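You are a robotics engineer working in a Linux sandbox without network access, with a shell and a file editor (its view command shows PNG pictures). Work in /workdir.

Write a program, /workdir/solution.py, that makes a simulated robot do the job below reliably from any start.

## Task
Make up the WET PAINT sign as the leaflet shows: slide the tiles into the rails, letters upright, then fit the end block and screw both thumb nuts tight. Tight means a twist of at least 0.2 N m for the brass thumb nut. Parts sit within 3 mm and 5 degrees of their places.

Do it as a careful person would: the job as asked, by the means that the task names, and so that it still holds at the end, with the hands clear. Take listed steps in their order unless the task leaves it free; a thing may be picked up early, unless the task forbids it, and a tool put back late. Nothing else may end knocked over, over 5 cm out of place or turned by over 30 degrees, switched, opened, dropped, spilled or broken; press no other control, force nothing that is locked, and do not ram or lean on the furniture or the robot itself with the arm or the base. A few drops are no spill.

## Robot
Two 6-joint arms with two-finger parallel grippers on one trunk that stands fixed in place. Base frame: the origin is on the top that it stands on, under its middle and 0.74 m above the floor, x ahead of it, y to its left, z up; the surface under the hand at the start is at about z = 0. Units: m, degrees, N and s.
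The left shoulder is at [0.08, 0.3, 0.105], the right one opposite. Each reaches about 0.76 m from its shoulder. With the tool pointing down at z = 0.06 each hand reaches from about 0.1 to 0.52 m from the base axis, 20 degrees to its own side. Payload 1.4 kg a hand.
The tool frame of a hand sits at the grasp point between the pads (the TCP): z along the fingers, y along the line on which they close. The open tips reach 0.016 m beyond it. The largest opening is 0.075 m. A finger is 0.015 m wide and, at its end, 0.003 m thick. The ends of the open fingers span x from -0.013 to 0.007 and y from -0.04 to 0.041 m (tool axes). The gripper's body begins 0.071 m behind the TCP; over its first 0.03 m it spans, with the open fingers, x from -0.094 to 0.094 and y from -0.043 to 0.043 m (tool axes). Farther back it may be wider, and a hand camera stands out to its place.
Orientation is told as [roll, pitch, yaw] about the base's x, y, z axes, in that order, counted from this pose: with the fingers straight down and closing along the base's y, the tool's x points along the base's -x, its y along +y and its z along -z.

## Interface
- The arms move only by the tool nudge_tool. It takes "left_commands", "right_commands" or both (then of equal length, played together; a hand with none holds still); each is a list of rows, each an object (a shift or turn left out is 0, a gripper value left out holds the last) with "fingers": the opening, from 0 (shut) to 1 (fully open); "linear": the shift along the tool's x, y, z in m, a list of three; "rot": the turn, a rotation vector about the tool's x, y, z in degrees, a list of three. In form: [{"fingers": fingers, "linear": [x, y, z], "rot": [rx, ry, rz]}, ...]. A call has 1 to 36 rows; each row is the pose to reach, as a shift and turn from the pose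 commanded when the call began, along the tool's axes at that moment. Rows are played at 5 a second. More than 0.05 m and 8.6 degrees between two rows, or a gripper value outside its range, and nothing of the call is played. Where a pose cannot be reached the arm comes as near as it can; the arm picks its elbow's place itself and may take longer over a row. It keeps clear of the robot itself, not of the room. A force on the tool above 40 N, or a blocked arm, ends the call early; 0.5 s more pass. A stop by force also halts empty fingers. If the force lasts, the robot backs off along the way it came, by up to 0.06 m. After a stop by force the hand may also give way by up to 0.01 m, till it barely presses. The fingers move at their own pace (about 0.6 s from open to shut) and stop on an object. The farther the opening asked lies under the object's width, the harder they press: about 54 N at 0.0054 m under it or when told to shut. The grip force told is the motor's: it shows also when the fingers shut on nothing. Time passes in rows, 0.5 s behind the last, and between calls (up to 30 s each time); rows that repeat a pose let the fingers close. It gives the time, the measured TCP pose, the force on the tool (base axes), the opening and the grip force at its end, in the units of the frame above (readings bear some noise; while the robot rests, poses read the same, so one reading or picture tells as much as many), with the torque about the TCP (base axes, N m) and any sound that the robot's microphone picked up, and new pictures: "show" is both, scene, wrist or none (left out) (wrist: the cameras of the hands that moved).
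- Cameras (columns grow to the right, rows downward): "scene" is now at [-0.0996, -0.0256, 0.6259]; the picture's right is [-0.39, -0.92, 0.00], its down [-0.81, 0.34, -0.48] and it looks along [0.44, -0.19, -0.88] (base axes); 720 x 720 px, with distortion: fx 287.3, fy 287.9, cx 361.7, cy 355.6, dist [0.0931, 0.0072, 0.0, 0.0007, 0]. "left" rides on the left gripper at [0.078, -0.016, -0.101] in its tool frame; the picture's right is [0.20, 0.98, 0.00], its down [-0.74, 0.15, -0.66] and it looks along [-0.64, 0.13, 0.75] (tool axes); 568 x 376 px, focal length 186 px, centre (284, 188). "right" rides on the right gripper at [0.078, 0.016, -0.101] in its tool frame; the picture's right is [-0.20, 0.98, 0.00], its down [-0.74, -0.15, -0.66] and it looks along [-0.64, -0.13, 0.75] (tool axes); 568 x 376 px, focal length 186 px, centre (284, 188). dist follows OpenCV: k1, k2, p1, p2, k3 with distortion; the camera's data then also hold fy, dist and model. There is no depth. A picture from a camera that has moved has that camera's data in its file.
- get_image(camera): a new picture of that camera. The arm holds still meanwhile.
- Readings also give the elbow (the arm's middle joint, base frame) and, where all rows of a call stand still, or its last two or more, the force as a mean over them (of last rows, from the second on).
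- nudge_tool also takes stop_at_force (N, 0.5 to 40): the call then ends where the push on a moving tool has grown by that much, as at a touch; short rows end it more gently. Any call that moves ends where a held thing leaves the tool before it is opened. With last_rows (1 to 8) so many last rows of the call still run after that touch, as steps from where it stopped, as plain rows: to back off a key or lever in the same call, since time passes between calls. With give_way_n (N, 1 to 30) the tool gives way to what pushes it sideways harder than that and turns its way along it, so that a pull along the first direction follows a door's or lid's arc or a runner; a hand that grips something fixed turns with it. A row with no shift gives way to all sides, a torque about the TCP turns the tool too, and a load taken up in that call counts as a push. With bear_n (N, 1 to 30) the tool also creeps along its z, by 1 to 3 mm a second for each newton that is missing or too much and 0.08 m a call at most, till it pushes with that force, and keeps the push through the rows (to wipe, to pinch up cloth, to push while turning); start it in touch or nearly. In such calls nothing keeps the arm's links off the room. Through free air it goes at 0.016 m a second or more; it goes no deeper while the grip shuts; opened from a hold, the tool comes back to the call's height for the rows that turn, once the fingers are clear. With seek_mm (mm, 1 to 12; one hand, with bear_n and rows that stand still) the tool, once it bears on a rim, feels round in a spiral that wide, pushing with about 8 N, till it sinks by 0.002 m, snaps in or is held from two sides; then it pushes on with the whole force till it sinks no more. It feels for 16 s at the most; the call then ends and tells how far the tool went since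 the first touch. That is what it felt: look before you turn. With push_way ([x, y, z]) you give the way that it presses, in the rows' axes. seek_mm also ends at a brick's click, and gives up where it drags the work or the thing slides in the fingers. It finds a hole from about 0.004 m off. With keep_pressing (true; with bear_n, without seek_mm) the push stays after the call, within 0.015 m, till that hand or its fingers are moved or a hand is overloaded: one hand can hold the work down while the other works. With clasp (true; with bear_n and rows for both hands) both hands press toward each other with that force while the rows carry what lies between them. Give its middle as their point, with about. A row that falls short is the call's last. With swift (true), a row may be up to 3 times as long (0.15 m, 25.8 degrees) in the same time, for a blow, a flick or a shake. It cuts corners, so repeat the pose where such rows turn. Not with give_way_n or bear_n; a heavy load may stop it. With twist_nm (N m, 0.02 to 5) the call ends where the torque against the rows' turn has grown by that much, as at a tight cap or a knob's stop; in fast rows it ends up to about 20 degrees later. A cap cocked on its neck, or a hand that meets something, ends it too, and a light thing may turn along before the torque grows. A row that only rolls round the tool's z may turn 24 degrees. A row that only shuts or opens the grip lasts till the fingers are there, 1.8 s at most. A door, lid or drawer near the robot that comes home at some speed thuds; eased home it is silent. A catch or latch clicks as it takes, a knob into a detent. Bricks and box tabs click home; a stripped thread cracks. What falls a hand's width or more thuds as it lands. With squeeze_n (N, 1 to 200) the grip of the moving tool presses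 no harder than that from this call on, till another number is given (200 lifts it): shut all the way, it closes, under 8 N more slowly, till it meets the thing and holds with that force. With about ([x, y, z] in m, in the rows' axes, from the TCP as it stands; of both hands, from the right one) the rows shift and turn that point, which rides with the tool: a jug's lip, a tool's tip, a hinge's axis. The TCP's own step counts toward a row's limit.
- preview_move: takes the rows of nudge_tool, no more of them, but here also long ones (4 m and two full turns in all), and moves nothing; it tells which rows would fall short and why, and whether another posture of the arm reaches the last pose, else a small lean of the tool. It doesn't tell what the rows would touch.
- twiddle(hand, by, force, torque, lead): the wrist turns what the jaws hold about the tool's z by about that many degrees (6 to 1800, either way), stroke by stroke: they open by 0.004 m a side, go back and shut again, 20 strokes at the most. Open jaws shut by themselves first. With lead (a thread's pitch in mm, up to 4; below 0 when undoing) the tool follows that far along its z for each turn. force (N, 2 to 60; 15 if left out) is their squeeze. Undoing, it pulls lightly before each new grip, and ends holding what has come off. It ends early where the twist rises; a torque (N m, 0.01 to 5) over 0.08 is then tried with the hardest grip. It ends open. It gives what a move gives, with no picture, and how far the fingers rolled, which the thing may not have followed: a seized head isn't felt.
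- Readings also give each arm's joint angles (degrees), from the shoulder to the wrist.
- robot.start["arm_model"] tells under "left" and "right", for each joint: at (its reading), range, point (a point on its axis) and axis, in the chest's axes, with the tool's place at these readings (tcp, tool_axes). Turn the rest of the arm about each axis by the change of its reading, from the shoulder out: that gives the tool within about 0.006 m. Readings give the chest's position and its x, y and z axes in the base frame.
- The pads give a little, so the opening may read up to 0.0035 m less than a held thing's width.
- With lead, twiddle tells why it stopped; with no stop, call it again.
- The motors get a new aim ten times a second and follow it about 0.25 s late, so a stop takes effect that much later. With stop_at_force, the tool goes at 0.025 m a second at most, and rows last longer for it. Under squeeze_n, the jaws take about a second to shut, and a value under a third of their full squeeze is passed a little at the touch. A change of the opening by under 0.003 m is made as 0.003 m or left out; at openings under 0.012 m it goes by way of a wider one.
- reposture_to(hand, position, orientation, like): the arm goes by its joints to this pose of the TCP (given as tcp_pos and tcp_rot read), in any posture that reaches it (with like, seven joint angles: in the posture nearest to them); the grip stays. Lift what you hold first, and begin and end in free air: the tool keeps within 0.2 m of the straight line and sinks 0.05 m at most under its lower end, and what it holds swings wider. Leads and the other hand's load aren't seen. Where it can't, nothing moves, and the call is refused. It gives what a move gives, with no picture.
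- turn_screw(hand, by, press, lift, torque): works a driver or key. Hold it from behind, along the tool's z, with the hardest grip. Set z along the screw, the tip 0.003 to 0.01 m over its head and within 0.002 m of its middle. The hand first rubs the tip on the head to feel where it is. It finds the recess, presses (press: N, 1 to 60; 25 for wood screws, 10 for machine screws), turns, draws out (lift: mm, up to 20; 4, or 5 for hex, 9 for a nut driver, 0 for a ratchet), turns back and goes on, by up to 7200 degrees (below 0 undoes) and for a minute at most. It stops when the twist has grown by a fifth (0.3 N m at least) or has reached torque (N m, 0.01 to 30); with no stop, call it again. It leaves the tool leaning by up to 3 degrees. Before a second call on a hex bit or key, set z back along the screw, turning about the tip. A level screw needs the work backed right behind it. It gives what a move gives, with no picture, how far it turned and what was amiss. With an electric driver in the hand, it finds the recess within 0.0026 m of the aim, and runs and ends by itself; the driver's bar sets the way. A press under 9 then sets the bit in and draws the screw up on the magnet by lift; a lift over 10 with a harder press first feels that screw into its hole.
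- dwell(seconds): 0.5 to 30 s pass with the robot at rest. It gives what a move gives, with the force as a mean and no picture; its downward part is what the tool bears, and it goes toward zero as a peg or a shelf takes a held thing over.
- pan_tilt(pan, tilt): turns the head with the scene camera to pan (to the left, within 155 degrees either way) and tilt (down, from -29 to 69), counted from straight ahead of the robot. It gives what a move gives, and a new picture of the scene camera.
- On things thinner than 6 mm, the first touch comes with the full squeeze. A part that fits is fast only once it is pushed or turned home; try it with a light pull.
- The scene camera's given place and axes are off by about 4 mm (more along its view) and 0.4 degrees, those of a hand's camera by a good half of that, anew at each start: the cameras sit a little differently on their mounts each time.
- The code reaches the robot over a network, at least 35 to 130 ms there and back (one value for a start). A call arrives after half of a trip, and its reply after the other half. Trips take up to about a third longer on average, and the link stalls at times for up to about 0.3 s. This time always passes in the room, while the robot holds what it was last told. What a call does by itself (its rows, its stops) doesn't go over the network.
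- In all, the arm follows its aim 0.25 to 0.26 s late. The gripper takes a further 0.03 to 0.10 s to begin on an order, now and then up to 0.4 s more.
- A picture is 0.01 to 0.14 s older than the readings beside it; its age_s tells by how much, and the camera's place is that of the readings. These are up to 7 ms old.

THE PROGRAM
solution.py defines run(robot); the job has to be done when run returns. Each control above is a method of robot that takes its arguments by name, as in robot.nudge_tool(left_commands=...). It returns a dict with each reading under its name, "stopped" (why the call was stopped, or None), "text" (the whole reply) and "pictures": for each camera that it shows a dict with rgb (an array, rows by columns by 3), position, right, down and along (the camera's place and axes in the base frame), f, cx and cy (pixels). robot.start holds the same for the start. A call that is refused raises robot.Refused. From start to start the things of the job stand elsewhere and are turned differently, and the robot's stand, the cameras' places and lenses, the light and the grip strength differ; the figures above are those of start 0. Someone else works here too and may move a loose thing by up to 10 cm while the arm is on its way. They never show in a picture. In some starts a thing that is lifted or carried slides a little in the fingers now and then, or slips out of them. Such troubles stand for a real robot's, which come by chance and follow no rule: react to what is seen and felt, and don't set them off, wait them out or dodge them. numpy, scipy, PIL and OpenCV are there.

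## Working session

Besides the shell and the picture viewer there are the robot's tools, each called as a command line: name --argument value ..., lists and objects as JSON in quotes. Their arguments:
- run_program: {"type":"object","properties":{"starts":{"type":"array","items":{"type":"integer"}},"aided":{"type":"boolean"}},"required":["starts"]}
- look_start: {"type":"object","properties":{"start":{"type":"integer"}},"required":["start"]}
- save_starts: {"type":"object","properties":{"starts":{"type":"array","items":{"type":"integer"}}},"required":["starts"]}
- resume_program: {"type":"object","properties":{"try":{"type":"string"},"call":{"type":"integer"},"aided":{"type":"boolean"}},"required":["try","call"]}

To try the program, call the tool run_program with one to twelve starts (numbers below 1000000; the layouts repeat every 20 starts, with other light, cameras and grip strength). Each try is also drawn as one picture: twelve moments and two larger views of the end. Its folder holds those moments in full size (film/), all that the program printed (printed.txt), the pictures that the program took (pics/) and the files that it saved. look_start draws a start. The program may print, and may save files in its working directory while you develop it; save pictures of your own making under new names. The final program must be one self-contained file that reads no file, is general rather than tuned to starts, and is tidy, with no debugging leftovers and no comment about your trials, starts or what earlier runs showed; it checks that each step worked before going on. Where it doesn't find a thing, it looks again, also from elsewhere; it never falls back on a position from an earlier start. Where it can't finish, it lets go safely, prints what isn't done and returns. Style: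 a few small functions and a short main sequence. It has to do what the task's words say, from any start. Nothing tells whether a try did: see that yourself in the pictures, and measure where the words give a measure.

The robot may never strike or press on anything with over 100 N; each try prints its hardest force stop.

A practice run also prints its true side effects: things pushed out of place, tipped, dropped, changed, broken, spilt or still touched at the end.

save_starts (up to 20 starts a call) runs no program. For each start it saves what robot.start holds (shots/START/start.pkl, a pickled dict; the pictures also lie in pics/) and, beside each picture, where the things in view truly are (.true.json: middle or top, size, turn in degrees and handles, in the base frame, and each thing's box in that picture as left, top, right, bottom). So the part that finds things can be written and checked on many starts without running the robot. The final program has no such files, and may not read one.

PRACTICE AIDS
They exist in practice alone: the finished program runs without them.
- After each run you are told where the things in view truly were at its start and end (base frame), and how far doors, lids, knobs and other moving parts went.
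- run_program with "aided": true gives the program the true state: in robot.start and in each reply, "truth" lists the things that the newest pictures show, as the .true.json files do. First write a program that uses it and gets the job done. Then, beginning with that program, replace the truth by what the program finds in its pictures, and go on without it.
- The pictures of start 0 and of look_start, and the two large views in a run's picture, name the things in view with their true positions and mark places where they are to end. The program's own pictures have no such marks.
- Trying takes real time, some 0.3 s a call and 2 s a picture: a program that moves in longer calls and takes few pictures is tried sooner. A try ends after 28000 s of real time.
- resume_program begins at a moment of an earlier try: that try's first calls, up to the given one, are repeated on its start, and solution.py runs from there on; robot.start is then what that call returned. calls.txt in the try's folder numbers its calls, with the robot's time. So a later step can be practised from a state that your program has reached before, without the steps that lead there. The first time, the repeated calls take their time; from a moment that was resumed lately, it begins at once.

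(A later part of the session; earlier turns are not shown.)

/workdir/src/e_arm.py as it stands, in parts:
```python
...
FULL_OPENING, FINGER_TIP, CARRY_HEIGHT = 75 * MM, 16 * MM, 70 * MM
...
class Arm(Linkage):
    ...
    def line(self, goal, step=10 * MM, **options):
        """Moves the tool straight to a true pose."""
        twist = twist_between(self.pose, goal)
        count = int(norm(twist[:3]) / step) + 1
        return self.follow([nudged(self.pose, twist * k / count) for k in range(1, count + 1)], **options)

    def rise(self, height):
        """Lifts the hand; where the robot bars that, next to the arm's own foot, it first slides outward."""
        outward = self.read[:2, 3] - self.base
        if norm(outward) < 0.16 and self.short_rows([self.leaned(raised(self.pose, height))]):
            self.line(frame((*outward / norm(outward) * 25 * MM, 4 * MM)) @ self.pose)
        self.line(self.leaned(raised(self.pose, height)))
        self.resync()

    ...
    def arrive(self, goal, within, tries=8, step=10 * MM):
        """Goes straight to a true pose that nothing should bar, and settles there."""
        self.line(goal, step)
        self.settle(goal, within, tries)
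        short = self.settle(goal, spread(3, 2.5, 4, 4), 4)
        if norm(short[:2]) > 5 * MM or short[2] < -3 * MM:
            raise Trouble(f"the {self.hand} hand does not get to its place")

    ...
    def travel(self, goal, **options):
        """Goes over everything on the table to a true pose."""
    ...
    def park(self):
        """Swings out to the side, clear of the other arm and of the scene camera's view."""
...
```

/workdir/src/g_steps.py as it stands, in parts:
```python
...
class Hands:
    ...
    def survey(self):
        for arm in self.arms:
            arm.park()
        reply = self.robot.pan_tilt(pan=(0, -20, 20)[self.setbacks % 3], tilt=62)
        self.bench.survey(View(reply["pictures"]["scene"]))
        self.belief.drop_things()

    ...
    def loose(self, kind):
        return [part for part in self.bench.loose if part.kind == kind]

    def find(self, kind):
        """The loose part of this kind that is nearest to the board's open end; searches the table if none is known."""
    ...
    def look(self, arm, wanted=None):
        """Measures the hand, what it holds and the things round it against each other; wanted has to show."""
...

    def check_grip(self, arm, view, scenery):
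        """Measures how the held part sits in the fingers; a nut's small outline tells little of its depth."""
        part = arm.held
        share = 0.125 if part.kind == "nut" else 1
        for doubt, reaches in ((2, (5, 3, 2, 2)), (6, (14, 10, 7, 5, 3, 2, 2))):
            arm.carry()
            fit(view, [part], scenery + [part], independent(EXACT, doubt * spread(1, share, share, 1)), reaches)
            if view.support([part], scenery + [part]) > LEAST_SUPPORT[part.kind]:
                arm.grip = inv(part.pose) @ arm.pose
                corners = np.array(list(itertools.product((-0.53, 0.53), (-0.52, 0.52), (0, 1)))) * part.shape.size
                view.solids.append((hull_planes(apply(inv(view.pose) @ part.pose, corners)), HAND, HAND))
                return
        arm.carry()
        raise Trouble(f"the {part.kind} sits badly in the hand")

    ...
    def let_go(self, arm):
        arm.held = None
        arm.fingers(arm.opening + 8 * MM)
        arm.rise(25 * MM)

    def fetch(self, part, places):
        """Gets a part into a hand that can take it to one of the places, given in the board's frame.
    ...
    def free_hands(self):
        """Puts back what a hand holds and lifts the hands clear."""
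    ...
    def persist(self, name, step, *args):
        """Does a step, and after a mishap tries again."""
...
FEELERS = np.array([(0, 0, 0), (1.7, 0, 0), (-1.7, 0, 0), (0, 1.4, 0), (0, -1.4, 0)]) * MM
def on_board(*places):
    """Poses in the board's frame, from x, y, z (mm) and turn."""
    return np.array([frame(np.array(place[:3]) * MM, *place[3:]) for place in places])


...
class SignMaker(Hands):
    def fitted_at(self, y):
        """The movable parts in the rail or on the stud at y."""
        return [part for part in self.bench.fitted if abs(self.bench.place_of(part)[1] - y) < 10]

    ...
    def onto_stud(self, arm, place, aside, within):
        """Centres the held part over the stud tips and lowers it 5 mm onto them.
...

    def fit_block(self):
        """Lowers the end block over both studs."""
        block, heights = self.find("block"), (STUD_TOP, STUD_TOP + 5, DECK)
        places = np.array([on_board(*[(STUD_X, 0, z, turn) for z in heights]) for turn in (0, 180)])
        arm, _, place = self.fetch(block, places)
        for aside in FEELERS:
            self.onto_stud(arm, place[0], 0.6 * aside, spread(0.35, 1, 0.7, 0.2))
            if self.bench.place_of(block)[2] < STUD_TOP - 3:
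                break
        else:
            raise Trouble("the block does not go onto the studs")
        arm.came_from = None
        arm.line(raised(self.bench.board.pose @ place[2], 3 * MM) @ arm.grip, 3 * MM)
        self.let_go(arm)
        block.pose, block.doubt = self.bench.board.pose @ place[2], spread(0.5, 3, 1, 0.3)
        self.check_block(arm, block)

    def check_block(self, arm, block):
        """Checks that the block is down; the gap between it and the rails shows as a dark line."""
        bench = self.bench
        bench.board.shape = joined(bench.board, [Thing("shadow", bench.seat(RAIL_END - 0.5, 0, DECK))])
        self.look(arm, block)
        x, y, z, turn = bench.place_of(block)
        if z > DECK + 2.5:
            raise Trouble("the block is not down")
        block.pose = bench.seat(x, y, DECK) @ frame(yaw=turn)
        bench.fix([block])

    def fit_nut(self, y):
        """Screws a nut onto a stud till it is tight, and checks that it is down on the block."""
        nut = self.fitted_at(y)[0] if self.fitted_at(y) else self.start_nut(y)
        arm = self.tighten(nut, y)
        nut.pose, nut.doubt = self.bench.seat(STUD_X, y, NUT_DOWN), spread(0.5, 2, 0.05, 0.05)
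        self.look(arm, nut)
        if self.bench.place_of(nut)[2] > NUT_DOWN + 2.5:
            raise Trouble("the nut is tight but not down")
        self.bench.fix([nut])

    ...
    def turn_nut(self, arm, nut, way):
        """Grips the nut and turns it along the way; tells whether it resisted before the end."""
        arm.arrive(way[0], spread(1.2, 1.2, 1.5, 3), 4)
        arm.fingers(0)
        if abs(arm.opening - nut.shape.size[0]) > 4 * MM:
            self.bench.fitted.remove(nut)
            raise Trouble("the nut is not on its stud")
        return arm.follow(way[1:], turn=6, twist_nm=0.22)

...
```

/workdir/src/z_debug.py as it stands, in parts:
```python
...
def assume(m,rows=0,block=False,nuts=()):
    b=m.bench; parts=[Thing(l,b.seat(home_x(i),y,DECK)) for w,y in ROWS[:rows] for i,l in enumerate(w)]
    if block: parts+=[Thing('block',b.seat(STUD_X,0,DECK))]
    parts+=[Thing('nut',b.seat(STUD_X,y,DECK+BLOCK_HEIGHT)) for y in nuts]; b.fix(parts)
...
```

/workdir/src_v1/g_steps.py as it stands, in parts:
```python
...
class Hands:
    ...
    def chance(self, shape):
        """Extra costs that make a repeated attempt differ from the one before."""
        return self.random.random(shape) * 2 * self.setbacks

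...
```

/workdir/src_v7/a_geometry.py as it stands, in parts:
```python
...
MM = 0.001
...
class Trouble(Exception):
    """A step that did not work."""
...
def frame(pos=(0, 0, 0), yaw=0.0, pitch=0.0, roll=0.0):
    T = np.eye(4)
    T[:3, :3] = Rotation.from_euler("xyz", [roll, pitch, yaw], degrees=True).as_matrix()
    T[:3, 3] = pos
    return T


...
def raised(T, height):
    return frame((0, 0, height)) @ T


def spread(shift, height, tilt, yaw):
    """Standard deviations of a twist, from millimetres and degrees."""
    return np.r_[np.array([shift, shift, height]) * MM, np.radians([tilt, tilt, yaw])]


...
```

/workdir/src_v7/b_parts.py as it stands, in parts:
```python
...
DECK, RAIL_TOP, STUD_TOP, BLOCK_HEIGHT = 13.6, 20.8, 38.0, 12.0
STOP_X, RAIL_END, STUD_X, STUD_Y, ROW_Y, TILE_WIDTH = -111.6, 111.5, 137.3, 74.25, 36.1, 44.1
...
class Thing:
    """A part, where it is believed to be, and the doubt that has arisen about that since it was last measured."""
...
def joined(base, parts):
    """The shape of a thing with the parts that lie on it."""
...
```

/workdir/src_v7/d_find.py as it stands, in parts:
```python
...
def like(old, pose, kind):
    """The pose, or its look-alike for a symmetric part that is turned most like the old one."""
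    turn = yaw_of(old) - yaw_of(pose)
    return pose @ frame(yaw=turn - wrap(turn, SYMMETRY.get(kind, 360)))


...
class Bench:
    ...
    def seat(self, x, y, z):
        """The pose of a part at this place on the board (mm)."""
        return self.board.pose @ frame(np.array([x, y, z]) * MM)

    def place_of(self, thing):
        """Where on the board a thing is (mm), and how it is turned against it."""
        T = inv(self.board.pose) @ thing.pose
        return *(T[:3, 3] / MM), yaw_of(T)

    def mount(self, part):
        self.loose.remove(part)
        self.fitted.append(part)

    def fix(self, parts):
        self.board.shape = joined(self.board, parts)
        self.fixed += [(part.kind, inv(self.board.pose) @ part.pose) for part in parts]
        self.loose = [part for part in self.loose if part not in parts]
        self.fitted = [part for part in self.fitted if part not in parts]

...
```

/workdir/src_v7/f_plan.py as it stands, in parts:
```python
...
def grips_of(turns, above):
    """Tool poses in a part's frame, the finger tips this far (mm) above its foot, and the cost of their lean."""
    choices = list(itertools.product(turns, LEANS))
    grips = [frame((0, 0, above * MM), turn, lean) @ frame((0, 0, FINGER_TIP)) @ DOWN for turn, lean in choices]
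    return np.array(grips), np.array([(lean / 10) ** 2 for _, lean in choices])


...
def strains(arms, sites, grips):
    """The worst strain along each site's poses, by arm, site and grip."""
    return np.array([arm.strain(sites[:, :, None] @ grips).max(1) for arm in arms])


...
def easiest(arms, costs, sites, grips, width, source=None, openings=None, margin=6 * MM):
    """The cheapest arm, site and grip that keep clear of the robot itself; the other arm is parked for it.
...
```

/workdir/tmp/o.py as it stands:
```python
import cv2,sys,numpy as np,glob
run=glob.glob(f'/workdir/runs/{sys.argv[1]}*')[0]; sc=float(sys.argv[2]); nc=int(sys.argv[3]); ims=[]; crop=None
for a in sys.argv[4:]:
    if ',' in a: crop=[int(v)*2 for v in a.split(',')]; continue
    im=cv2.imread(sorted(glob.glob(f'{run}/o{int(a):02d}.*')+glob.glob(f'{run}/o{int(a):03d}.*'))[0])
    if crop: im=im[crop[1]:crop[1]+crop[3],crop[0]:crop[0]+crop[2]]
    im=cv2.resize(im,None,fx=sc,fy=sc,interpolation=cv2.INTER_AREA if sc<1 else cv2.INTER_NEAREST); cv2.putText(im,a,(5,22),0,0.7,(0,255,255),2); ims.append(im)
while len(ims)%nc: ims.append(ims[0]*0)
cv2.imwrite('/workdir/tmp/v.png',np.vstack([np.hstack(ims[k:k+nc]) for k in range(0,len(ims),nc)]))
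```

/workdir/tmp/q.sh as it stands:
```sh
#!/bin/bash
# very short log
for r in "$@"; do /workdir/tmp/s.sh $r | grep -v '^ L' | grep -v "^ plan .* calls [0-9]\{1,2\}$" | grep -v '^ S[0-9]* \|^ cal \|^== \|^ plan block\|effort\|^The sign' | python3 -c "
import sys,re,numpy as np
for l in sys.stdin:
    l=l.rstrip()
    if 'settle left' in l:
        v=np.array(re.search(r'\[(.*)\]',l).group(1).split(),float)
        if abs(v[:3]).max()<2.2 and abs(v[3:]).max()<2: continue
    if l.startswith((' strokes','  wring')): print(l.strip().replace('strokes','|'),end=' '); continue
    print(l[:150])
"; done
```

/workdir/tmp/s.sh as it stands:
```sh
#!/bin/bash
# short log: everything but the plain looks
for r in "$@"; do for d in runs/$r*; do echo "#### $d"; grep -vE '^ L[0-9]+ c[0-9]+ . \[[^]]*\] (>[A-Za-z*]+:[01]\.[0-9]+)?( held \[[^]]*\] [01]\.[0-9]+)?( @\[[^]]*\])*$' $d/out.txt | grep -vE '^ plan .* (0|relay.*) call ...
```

View /workdir/tmp/v.png

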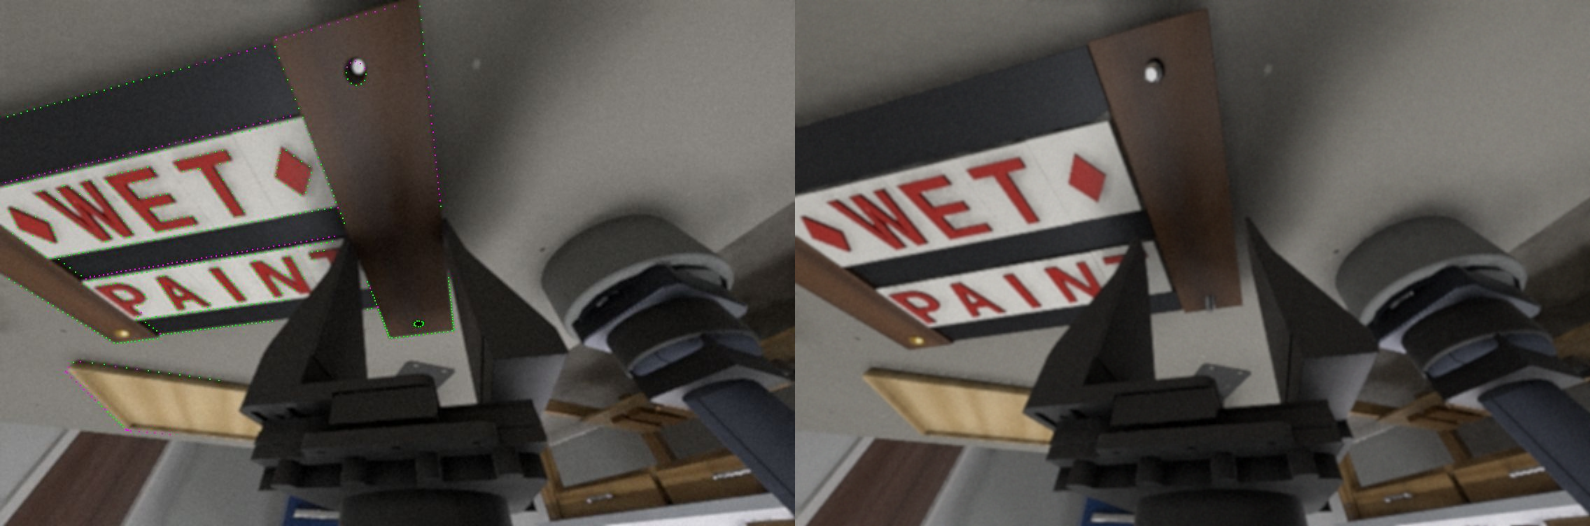

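```bash
cd /workdir && python3 - <<'E'
p='src/g_steps.py'; s=open(p).read()
def rep(a,b,n=1):
    global s
    assert s.count(a)==n,(a,s.count(a)); s=s.replace(a,b)
i=s.index("    def fit_block("); j=s.index("    def fit_nut(")
s=s[:i]+'''    def fit_block(self):
        """Puts the end block on, unless it is on already, and checks that it is down."""
        bench = self.bench
        arm = self.hover(*self.fitted_at(0)) if self.fitted_at(0) else self.lower_block(self.find("block"))
        block, = self.fitted_at(0)
        block.pose, block.doubt = like(block.pose, bench.seat(STUD_X, 0, DECK), "block"), spread(0.5, 3, 1, 0.3)
        self.look(arm, block)
        x, y, z, turn = bench.place_of(block)
        if z > DECK + 2.5:
            bench.unmount(block)
            raise Trouble("the block is not down")
        block.pose = bench.seat(x, y, DECK) @ frame(yaw=turn)
        bench.fix([block])

    def lower_block(self, block):
        """Lowers the block over both studs and returns the arm. The gap that it leaves shows as a dark line."""
        board, heights = self.bench.board, (STUD_TOP, STUD_TOP + 5, DECK)
        places = np.array([on_board(*[(STUD_X, 0, z, turn) for z in heights]) for turn in (0, 180)])
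        arm, _, place = self.fetch(block, places)
        for aside in FEELERS:
            self.onto_stud(arm, place[0], 0.6 * aside, spread(0.35, 1, 0.7, 0.2))
            if self.bench.place_of(block)[2] < STUD_TOP - 3:
                break
        else:
            raise Trouble("the block does not go onto the studs")
        arm.came_from = None
        self.bench.mount(block)
        board.shape = joined(board, [Thing("shadow", self.bench.seat(RAIL_END - 0.5, 0, DECK))])
        arm.line(raised(board.pose @ place[2], 3 * MM) @ arm.grip, 3 * MM)
        self.let_go(arm)
        return arm

'''+s[j:]
rep('''    def check_grip(self''','''    def hover(self, thing):
        """Brings a hand's camera over a thing, after each setback another way; returns the arm."""
        sites, (grips, leans) = thing.pose[None, None], grips_of(range(0, 360, 45), 35 + 5 * self.setbacks)
        costs = strains(self.arms, sites, grips) + leans + chance((2, 1, len(grips)), self.setbacks)
        arm, _, choice = easiest(self.arms, costs, sites, grips, FULL_OPENING)
        arm.travel(thing.pose @ grips[choice], opening=FULL_OPENING)
        return arm

    def check_grip(self''')
rep("self.bench.fitted.remove(nut)","self.bench.unmount(nut)")
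rep('"""The movable parts in the rail or on the stud at y."""','"""The parts on the board at this y that are not fixed yet."""')
open(p,'w').write(s)
p='src/d_find.py'; s=open(p).read()
rep('''    def fix(self, parts):
''','''    def unmount(self, part):
        self.fitted.remove(part)
        self.loose.append(part)

    def fix(self, parts):
''')
open(p,'w').write(s)
E
sed -i 's/^class R:\(.*\)$/class R:\1/' dev/t_plan.py; grep -n "class R" -A3 dev/t_plan.py
grep -h "^ L.*>block" runs/0[34]*/out.txt | grep "@" | sed 's/.*>block:\([0-9.]*\).*@\(\[.*\]\)/\1 \2/' | sort | head -12
```

```text
6:    class R: start=pickle.load(open(f'/workdir/shots/{n}/start.pkl','rb'))
7-    m=SignMaker(R); b=m.bench
8-    for x in json.load(open(glob.glob(f'/workdir/shots/{n}/pics/*scene.true.json')[0]))['things']:
9-        k=kind(x['name'])
0.41 [137.   -0.3  14.  179.9]
0.42 [ 136.9    0.1   14.8 -179.9]
0.42 [136.   -0.1  14.6 179.9]
0.42 [136.4   1.   14.9 179.9]
0.44 [ 136.7   -0.1   13.8 -179.9]
0.44 [136.7   0.   14.  179.9]
0.45 [ 136.6   -0.3   14.4 -179.9]
0.46 [ 137.2    0.1   15.  -179.9]
0.50 [ 136.8   -0.4   14.5 -179.9]
0.52 [ 136.8    0.4   14.9 -179.8]
0.53 [ 137.1   -0.1   15.1 -179.9]
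0.53 [136.7   0.8  14.2 180. ]
```

```bash
cd /workdir && python3 - <<'E'
p='src/g_steps.py'; s=open(p).read()
def rep(a,b,n=1):
    global s
    assert s.count(a)==n,(a,s.count(a)); s=s.replace(a,b)
rep('''        arm.came_from = None
        self.bench.mount(block)
        board.shape = joined(board, [Thing("shadow", self.bench.seat(RAIL_END - 0.5, 0, DECK))])
        arm.line(raised(board.pose @ place[2], 3 * MM) @ arm.grip, 3 * MM)
''','''        arm.line(raised(board.pose @ place[2], 3 * MM) @ arm.grip, 3 * MM)
        if self.bench.place_of(block)[2] > DECK + 12:
            raise Trouble("the block jams on the studs")
        self.bench.mount(block)
        board.shape = joined(board, [Thing("shadow", self.bench.seat(RAIL_END - 0.5, 0, DECK))])
''')
open(p,'w').write(s)
E
sed -i "s/^    class R: start=/    class R: Refused=KeyError; start=/" dev/t_plan.py
cat > src/z_t.py <<'E'
def _run(robot):
    m=SignMaker(robot); assume(m,2,False,())
    b=m.bench; blk=Thing('block',b.seat(STUD_X,0,DECK)); b.fitted.append(blk); b.board.shape=joined(b.board,[Thing("shadow",b.seat(RAIL_END-0.5,0,DECK))])
    for a in m.arms: a.rise(20*MM)
    m.persist('cal',m.calibrate)
    for m.setbacks in range(1,7):
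        try:
            m.survey(); arm=m.hover(blk)
            blk.pose,blk.doubt=like(blk.pose,b.seat(STUD_X,0,DECK),'block'),spread(.5,3,1,.3)
            m.look(arm,blk); arm.rise(20*MM)
        except Trouble as e: print('TROUBLE',e)
    try:
        m.persist('block',m.fit_block)
        for y in (STUD_Y,-STUD_Y): m.persist('nut',m.fit_nut,y)
    except Trouble: print('not done')
    m.free_hands()
    for a in m.arms: a.park()
E
./mk.sh z_debug.py z_t.py; python3 dev/t_plan.py 3 | tail -2; ./mk.sh z_debug.py z_t.py
```

```text
1671 solution.py
3 *:l90/0/60 W:r90/0/52 E:l90/0/60 T:l90/0/60 *:r90/8/60 P:l90/0/60 A:r90/0/60 I:l90/0/60 N:l90/0/60 T:r90/8/52 bl:r90/0/56 nu:r-150/0/42 nu:r120/0/42 r 198.0 6s
1671 solution.py
```

resume_program --try "042_start303" --call 419

```text
start 303: the program ran to its end; ended at 1977 s after 676 calls; force stops 0; side effects: none; picture: runs/043_start303/film.png
truly, at the start (base frame, m): railed sign board middle [0.3, 0.074, 0.019], turned -148.0 degrees; diamond tile middle [0.424, 0.416, 0.011], turned -88.0 degrees; letter w tile middle [0.46, -0.195, 0.011], turned -81.0 degrees; letter e tile middle [0.335, 0.503, 0.011], turned -88.0 degrees; letter t tile middle [0.252, 0.411, 0.011], turned -88.0 degrees; diamond tile middle [0.387, -0.282, 0.011], turned -81.0 degrees; letter p tile middle [0.249, 0.501, 0.011], turned -88.0 degrees; letter a tile middle [0.472, -0.269, 0.011], turned -81.0 degrees; letter i tile middle [0.421, 0.506, 0.011], turned -88.0 degrees; letter n tile middle [0.338, 0.413, 0.011], turned -88.0 degrees; letter t tile middle [0.375, -0.208, 0.011], turned -81.0 degrees; end block middle [0.428, -0.354, 0.01], turned -81.0 degrees; brass thumb nut middle [0.253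, -0.116, 0.007], turned 81.0 degrees; brass thumb nut middle [0.069, -0.171, 0.007], turned -136.0 degrees; end block tray middle [0.387, -0.285, 0.007], turned -81.0 degrees; tile tray middle [0.336, 0.458, 0.007], turned -88.0 degrees
truly, at the end (base frame, m): railed sign board middle [0.298, 0.077, 0.019], turned -149.0 degrees; diamond tile middle [0.242, 0.002, 0.021], turned -149.0 degrees; letter w tile middle [0.355, 0.069, 0.021], turned -149.0 degrees; letter e tile middle [0.317, 0.047, 0.021], turned -149.0 degrees; letter t tile middle [0.205, 0.064, 0.021], turned -149.0 degrees; diamond tile middle [0.393, 0.091, 0.021], turned -149.0 degrees; letter p tile middle [0.356, 0.153, 0.021], turned -149.0 degrees; letter a tile middle [0.319, 0.131, 0.021], turned -149.0 degrees; letter i tile middle [0.281, 0.108, 0.021], turned -149.0 degrees; letter n tile middle [0.243, 0.086, 0.021], turned -149.0 degrees; letter t tile middle [0.279, 0.024, 0.021], turned -149.0 degrees; end block middle [0.18, 0.007, 0.02], turned 31.0 degrees; brass thumb nut middle [0.218, -0.056, 0.033], turned 82.0 degrees; brass thumb nut middle [0.143, 0.072, 0.033], turned -165.0 degrees; orange t-shirt middle [0.297, -0.54, 0.035], its own corners (two of the hem, then the upper outer ends) [[0.216, -0.535, 0.002], [0.292, -0.517, 0.001], [0.313, -0.638, 0.001], [0.236, -0.467, 0.003]], the middle of its top edge [0.389, -0.593, 0.002], 17% lying open; tile tray middle [0.336, 0.458, 0.007], turned -88.0 degrees
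```

```bash
cd /workdir && sed -n '1,/== nut/p' runs/043_start303/out.txt | grep -v "^ S" | cut -c1-150 | tail -14; tmp/q.sh 043_start303
```

```text
   effort 2
 L17 c76 r FAIL[0. 0. 0. 0. 0. 0.] board:0.41 >block:0.07 @[137.3   0.   13.6   0. ]
TROUBLE the block is not where it was
   effort 1
   effort 2
 L19 c85 l FAIL[-0.3 -0.5  0.4 -0.  -0.1 -0.1] board:0.06 >block:0.00 @[137.3  -0.   13.6   0. ]
TROUBLE the block is not where it was
== block t=966 call [85]
   effort 1
   effort 2
 L20 c93 r FAIL[0. 0. 0. 0. 0. 0.] >block:0.22 nut:0.45 @[137.3  -0.   13.6   0. ]
block: the block is not where it was
 L22 c105 l [ 0.7  1.  -0.6  0.1  0.1  0.1] >block:0.62 @[138.2   0.7  14.5   0.1]
== nut t=1037 call [105]
#### runs/043_start303
TROUBLE the block is not where it was
TROUBLE the block is not where it was
TROUBLE the block is not where it was
TROUBLE the block is not where it was
block: the block is not where it was
| right lean 0 [300. 102.] wring 0.45/0.10 wring 0.36/0.10  plan nut [  65. -167.    0.] right turn -120 lean 8 op 75 relay [ 280. -120.] 180 calls 254
| left lean 8 [180. -18.] wring 0.39/0.08 wring 0.45/0.08 END t=1977 calls 676 real 766
```

```bash
cd /workdir && sed -n '1,/== block/p' runs/043_start303/out.txt | grep -v "effort" | cut -c1-150 | head -28; python3 tmp/o.py 043_start303 0.55 3 9 11 13 15 17 19 20 22
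```

```text
== cal t=672 call [4]
 S1 board[296, 77, 0]:0.95 block[181, 5, 14]:0.57 tray:0.68 tray:0.67 nut[65, -168, 0]:0.71 nut[249, -113, 0]:0.71
 L2 c14 l [ 1.8 14.1  1.5  2.7  2.6  1.7] >board:0.87 @[138.    0.1  13.6  -0.3]
 L3 c16 l [ 0.5 -1.5 -0.8  0.4 -0.1  0. ]  @[138.    0.2  13.6  -0.2]
 L4 c18 l [-1.6 -0.9 -0.1  0.1 -0.2 -0.2] nut:0.42 @[137.8   0.2  13.6  -0.1]
 L5 c24 r [-9.1 21.9  1.   2.9 -6.2  2.6] >board:0.51 @[137.9   0.3  13.6  -0.2]
 L6 c26 r [ 1.5  0.7 -1.5 -0.  -0.5  0.5] block:0.31 @[137.8   0.3  13.5  -0.2]
 L7 c28 r [-0.8  1.1 -0.6  0.3 -0.   0.1]  @[137.8   0.3  13.5  -0.2]
 cal left [ 0.1 -0.   0.4  3.6  0.1  1.8] [16.   3.2 -0.5  0.   0.1 -0. ] lens [-0.1 -0.6  0.3  0.1 -0.1 -0.2] 0.89
 cal right [ 0.4  0.5 -0.6 -6.7  1.8 -2.2] [-32.6   3.7   5.2  -0.5  -0.2   0.1] lens [-0.9 -1.7  1.   0.1  0.   0.3] 0.93
 S8 board[298, 79, 0]:0.96 block[182, 6, 14]:0.51 tray:0.71 tray:0.74 nut[66, -167, 0]:0.70 nut[250, -112, 0]:0.70
 L9 c37 l [ 2.6  2.5 -1.4  0.2  0.2  0.3] >block:0.59 @[138.1   0.8  14.5   0. ]
 S10 board[295, 75, 0]:0.95 block[179, 3, 14]:0.48 tray:0.70 tray:0.76 nut[64, -170, 0]:0.70 nut[248, -115, 0]:0.71
 L11 c48 r [-1.1 -4.5 -0.7 -0.6  0.1 -0.1] >block:0.51 @[137.8   0.9  14.7  -0. ]
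 S12 board[296, 77, 0]:0.95 block[179, 4, 15]:0.39 tray:0.85 tray:0.81 nut[65, -168, 0]:0.71 nut[249, -113, 0]:0.71
 L13 c59 r FAIL[ 0.1  0.9  0.   0.1 -0.   0. ] >block:0.24 nut:0.35 @[137.3   0.   13.6   0. ]
TROUBLE the block is not where it was
 S14 board[298, 79, 0]:0.97 block[182, 6, 14]:0.53 tray:0.74 tray:0.67 nut[66, -167, 0]:0.70 nut[250, -111, 0]:0.70
 L15 c67 r FAIL[0. 0. 0. 0. 0. 0.] >block:0.46 nut:0.21 @[137.3   0.   13.6  -0. ]
TROUBLE the block is not where it was
 S16 board[295, 75, 0]:0.95 block[179, 3, 14]:0.50 tray:0.87 tray:0.70 nut[64, -170, 0]:0.70 nut[248, -115, 0]:0.71
 L17 c76 r FAIL[0. 0. 0. 0. 0. 0.] board:0.41 >block:0.07 @[137.3   0.   13.6   0. ]
TROUBLE the block is not where it was
 S18 board[296, 77, 0]:0.94 block[180, 4, 14]:0.55 tray:0.80 tray:0.75 nut[65, -168, 0]:0.71 nut[249, -113, 0]:0.71
 L19 c85 l FAIL[-0.3 -0.5  0.4 -0.  -0.1 -0.1] board:0.06 >block:0.00 @[137.3  -0.   13.6   0. ]
TROUBLE the block is not where it was
== block t=966 call [85]
```

View /workdir/tmp/v.png

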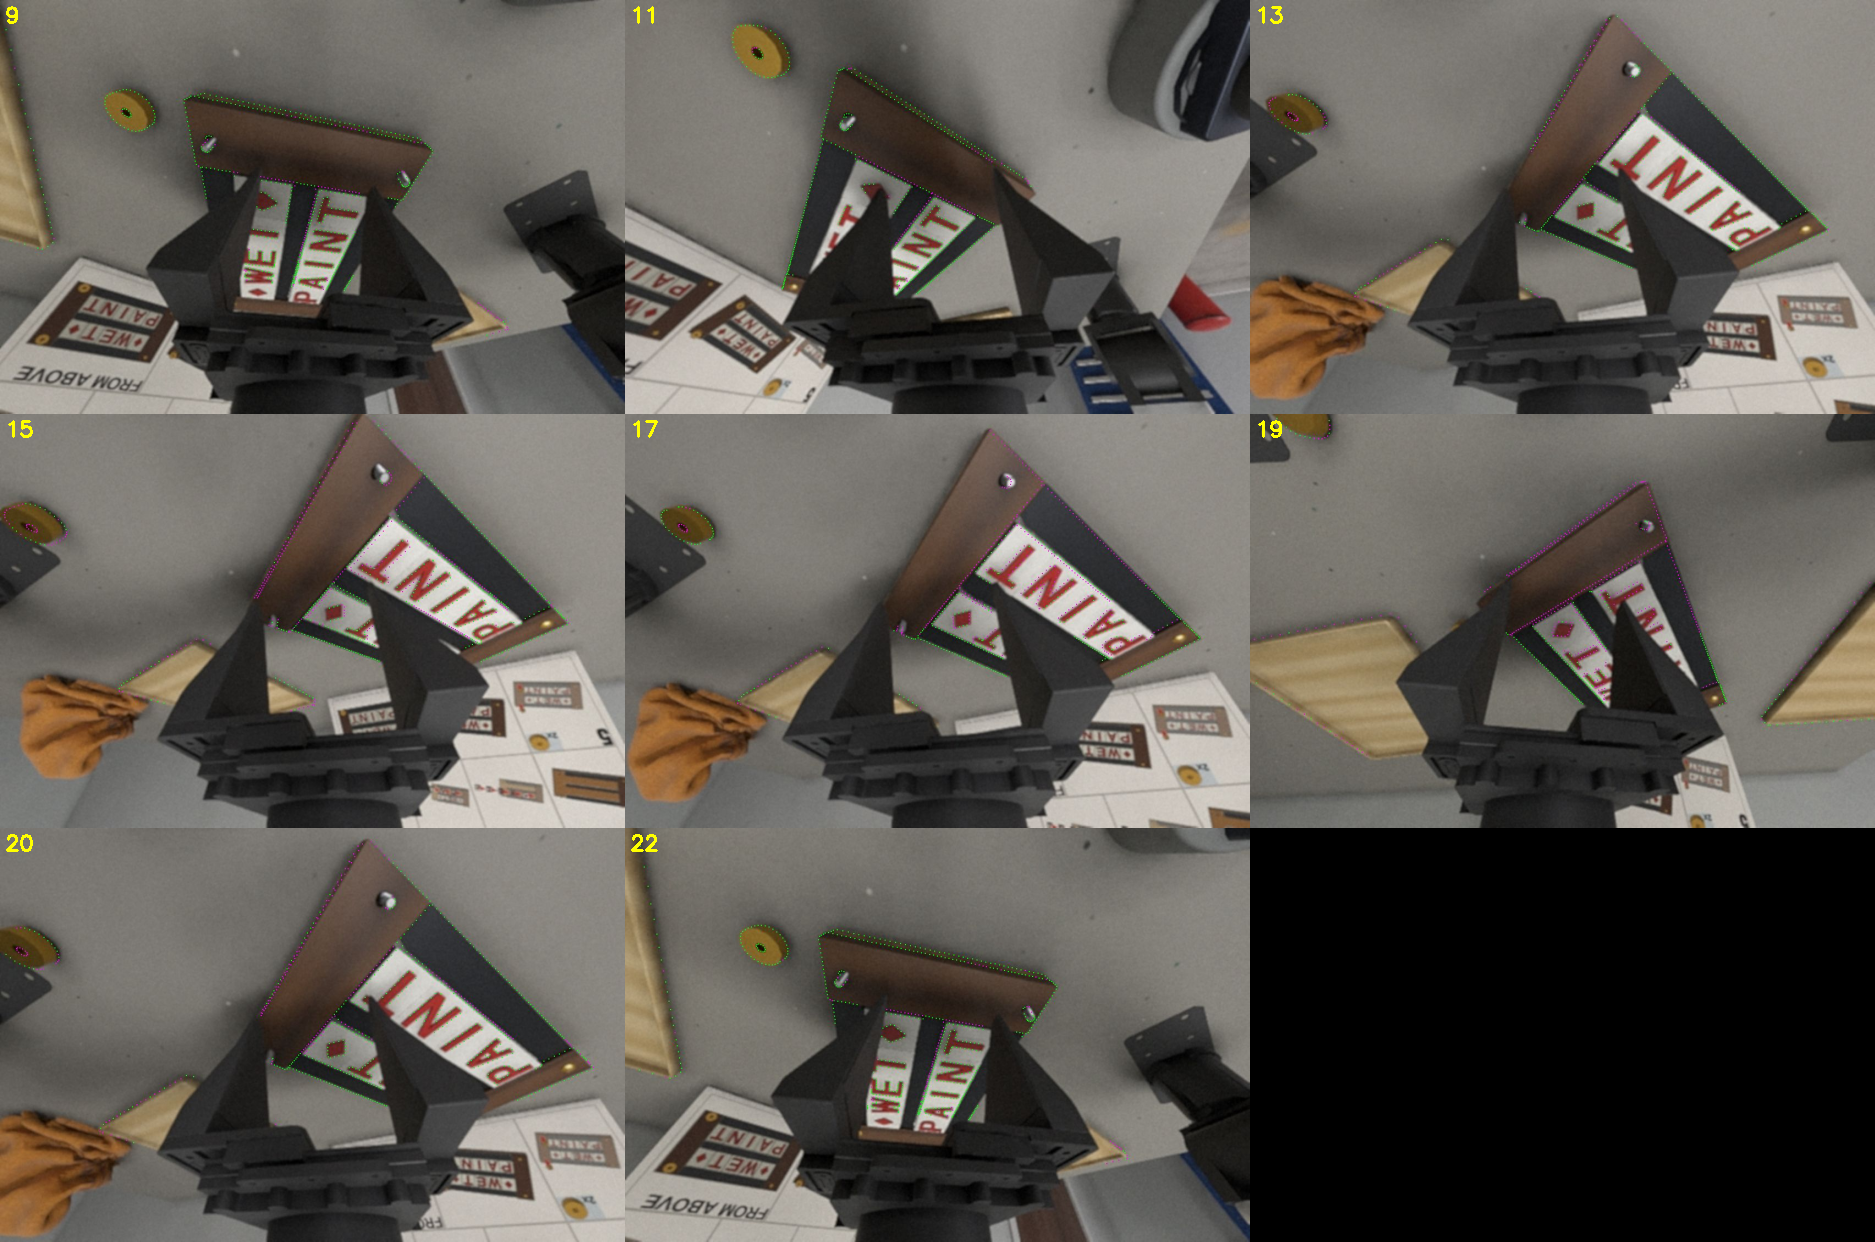

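```bash
cd /workdir && python3 - <<'E'
p='src/g_steps.py'; s=open(p).read()
def rep(a,b,n=1):
    global s
    assert s.count(a)==n,(a,s.count(a)); s=s.replace(a,b)
i=s.index("    def fit_block("); j=s.index("    def fit_nut(")
s=s[:i]+'''    def fit_block(self):
        """Lowers the end block over both studs; how far the hand sinks tells that it has gone on."""
        block, heights = self.find("block"), (STUD_TOP, STUD_TOP + 5, DECK)
        places = np.array([on_board(*[(STUD_X, 0, z, turn) for z in heights]) for turn in (0, 180)])
        arm, _, place = self.fetch(block, places)
        for aside in FEELERS:
            self.onto_stud(arm, place[0], 0.6 * aside, spread(0.35, 1, 0.7, 0.2))
            if self.bench.place_of(block)[2] < STUD_TOP - 3:
                break
        else:
            raise Trouble("the block does not go onto the studs")
        arm.arrive(raised(self.bench.board.pose @ place[2], 3 * MM) @ arm.grip, spread(3, 2.5, 4, 4), 2, 3 * MM)
        self.let_go(arm)
        block.pose, block.doubt = self.bench.board.pose @ place[2], spread(0.5, 2, 1, 0.3)
        self.check_block(arm, block)

    def check_block(self, arm, block):
        """Measures how the block has come to lie; the gap between it and the rails shows as a dark line."""
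        bench = self.bench
        bench.board.shape = joined(bench.board, [Thing("shadow", bench.seat(RAIL_END - 0.5, 0, DECK))])
        self.look(arm)
        x, y, z, turn = bench.place_of(block)
        if z > DECK + 3:
            raise Trouble("the block is not down")
        block.pose = bench.seat(x, y, DECK) @ frame(yaw=turn)
        bench.fix([block])

'''+s[j:]
i=s.index("    def hover("); j=s.index("    def check_grip(")
s=s[:i]+s[j:]
rep("self.bench.unmount(nut)","self.bench.fitted.remove(nut)")
rep('"""The parts on the board at this y that are not fixed yet."""','"""The movable parts in the rail or on the stud at y."""')
open(p,'w').write(s)
p='src/d_find.py'; s=open(p).read()
rep('''    def unmount(self, part):
        self.fitted.remove(part)
        self.loose.append(part)

''','')
open(p,'w').write(s)
E
grep -h "^ L.*>block" runs/0[34]*/out.txt | grep "@" | grep -v FAIL | sed 's/.*@\[\(.*\)\]/\1/' | awk '{print $3}' | sort -n | tail -5; grep -h "^ L.*>block" runs/0[34]*/out.txt | grep -v "@" | sed 's/.*>block:\([0-9.]*\).*/\1/' | sort -n | head -12 | tr '\n' ' '; echo; grep -h "^ L.*held" runs/0[34]*/out.txt | grep -c . ; for f in runs/0[34]*/out.txt; do sed -n '/== the end block/,/== a thumb/p' $f | grep held | sed 's/.*held \[[^]]*\] \([0-9.]*\).*/\1/'; done | sort -n | head -14 | tr '\n' ' '; echo; for f in runs/0[34]*/out.txt; do sed -n '/== a thumb/,$p' $f | grep held | sed 's/.*held \[[^]]*\] \([0-9.]*\).*/\1/'; done | sort -n | head -24 | tr '\n' ' '; echo;  grep -h "^ L.*>nut" runs/0[34]*/out.txt | grep -v FAIL | grep "@" | sed 's/.*>nut:\([0-9.]*\).*/\1/' | sort -n | head -12 | tr '\n' ' '
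```

```text
15.1
15.1
15.1
15.1
15.2
0.61 0.61 0.62 0.62 0.62 0.63 0.64 0.64 0.64 0.64 0.65 0.65 
2565
0.54 0.54 0.55 0.56 0.56 0.57 0.57 0.57 0.58 0.58 0.59 0.59 0.61 0.61 
   !! call 645 ['stopped in row 3 (right hand): the held thing left the tool; the commanded pose is now the measured one']    !! call 665 ['stopped in row 5 (right hand): the held thing left the tool; the commanded pose is now the measured one']    !! call 674 ['stopped in row 4 (right hand): the held thing left the tool; the commanded pose is now the measured one']    !! call 703 ['stopped in row 4 (right hand): the held thing left the tool; the commanded pose is now the measured one']    !! call 730 ['stopped in row 3 (right hand): the held thing left the tool; the commanded pose is now the measured one']    !! call 776 ['stopped in row 3 (right hand): the held thing left the tool; the commanded pose is now the measured one']    !! call 783 ['stopped in row 3 (left hand): the held thing left the tool; the commanded pose is now the measured one']    !! call 824 ['stopped in row 4 (right hand): the held thing left the tool; the commanded pose is now the measured one']    !! call 987 ['stopped in row 3 (left hand): the held thing left the tool; the commanded pose is now the measured one'] 0.00 a thumb nut: stopped in row 3 (left hand): the held thing left the tool; the commanded pose is now the measured one a thumb nut: stopped in row 3 (left hand): the held thing left the tool; the commanded pose is now the measured one a thumb nut: stopped in row 3 (right hand): the held thing left the tool; the commanded pose is now the measured one a thumb nut: stopped in row 3 (right hand): the held thing left the tool; the commanded pose is now the measured one a thumb nut: stopped in row 3 (right hand): the held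 thing left the tool; the commanded pose is now the measured one a thumb nut: stopped in row 4 (right hand): the held thing left the tool; the commanded pose is now the measured one a thumb nut: stopped in row 4 (right hand): the held thing left the tool; the commanded pose is now the measured one a thumb nut: stopped in row 4 (right hand): the held thing left the tool; the commanded pose is now the measured one 0.03 0.07 0.08 0.47 0.48 0.50 
0.67 0.72 0.75 0.79 0.81 0.82 0.85 0.85 0.85 0.85 0.86 0.86 
```

```bash
cd /workdir && ./mk.sh z_debug.py && for f in runs/0[1234]*/out.txt; do grep -B3 -m1 -E "^(tile|the end block|a thumb nut).*(slipped out|left the tool|sits badly)" $f | grep -E "^ L|slipped|left the|sits" | cut -c1-110 | sed "s|^|$(echo $f | cut -c6-17) |" | tail -2; done | head -60
```

```text
1636 solution.py
016_start43/    !! call 321 ['stopped in row 7 (right hand): the held thing left the tool; the commanded pose is now the me
016_start43/ tile 2 of PAINT: a part slipped out of the right hand
016_start49/  L5 c17 l FAIL[0. 0. 0. 0. 0. 0.] >board:0.00 held [0. 0. 0. 0. 0. 0.] 0.00
016_start49/ tile 1 of *WET*: the * sits badly in the hand
018_start49/    !! call 222 ['stopped in row 10 (left hand): the held thing left the tool; the commanded pose is now the me
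018_start49/ tile 3 of *WET*: a part slipped out of the left hand
027_start116  L39 c189 r FAIL[ 0.  -0.1 -0.1 -0.  -0.  -0. ] board:0.21 E:0.39 held [0. 0. 0. 0. 0. 0.] 0.00
027_start116 tile 5 of *WET*: the * sits badly in the hand
031_start102  L123 c1076 r FAIL[ 0.1  0.1 -0.5 -0.  -0.   0. ] >board:0.17 held [0. 0. 0. 0. 0. 0.] 0.08 @[138.6 -75.2  48.
031_start102 a thumb nut: the nut sits badly in the hand
031_start109  L36 c191 r FAIL[ 0.1 -0.  -0.1 -0.  -0.   0. ] board:0.26 held [0. 0. 0. 0. 0. 0.] 0.06
031_start109 tile 5 of *WET*: the * sits badly in the hand
031_start123    !! call 65 ['stopped in row 7 (right hand): the held thing left the tool; the commanded pose is now the mea
031_start123 tile 2 of *WET*: a part slipped out of the right hand
034_start129  L30 c177 r FAIL[ 0.1 -0.2 -0.2 -0.  -0.  -0. ]  held [0. 0. 0. 0. 0. 0.] 0.00
034_start129 tile 4 of *WET*: the T sits badly in the hand
035_start138    !! call 665 ['stopped in row 5 (right hand): the held thing left the tool; the commanded pose is now the me
035_start138 a thumb nut: a part slipped out of the right hand
036_start144  L93 c596 r [ 0.1 -0.2 -0.3  0.   0.  -0. ] >block:0.79
036_start144 the end block: a part slipped out of the right hand
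036_start156    !! call 457 ['stopped in row 6 (left hand): the held thing left the tool; the commanded pose is now the mea
036_start156 tile 4 of PAINT: a part slipped out of the left hand
037_start142  L107 c875 r FAIL[-0.2 -0.   0.3 -0.   0.1 -0. ] >board:0.23 held [0. 0. 0. 0. 0. 0.] 0.07 @[136.7 -75.4  47.5
037_start142 a thumb nut: the nut sits badly in the hand
039_start162    !! call 302 ['stopped in row 8 (right hand): the held thing left the tool; the commanded pose is now the me
039_start162 tile 2 of PAINT: a part slipped out of the right hand
041_start301    !! call 645 ['stopped in row 3 (right hand): the held thing left the tool; the commanded pose is now the me
041_start301 a thumb nut: stopped in row 3 (right hand): the held thing left the tool; the commanded pose is now the measur
```

```bash
cd /workdir && rm -rf src_v7 && cp -r src src_v7 && ./mk.sh z_debug.py && python3 dev/t_plan.py 3 | tail -1; ./mk.sh z_debug.py
```

```text
1636 solution.py
3 *:l90/0/60 W:r90/0/52 E:l90/0/60 T:l90/0/60 *:r90/8/60 P:l90/0/60 A:r90/0/60 I:l90/0/60 N:l90/0/60 T:r90/8/52 bl:r90/0/56 nu:r-150/0/42 nu:r120/0/42 r 198.0 6s
1636 solution.py
```

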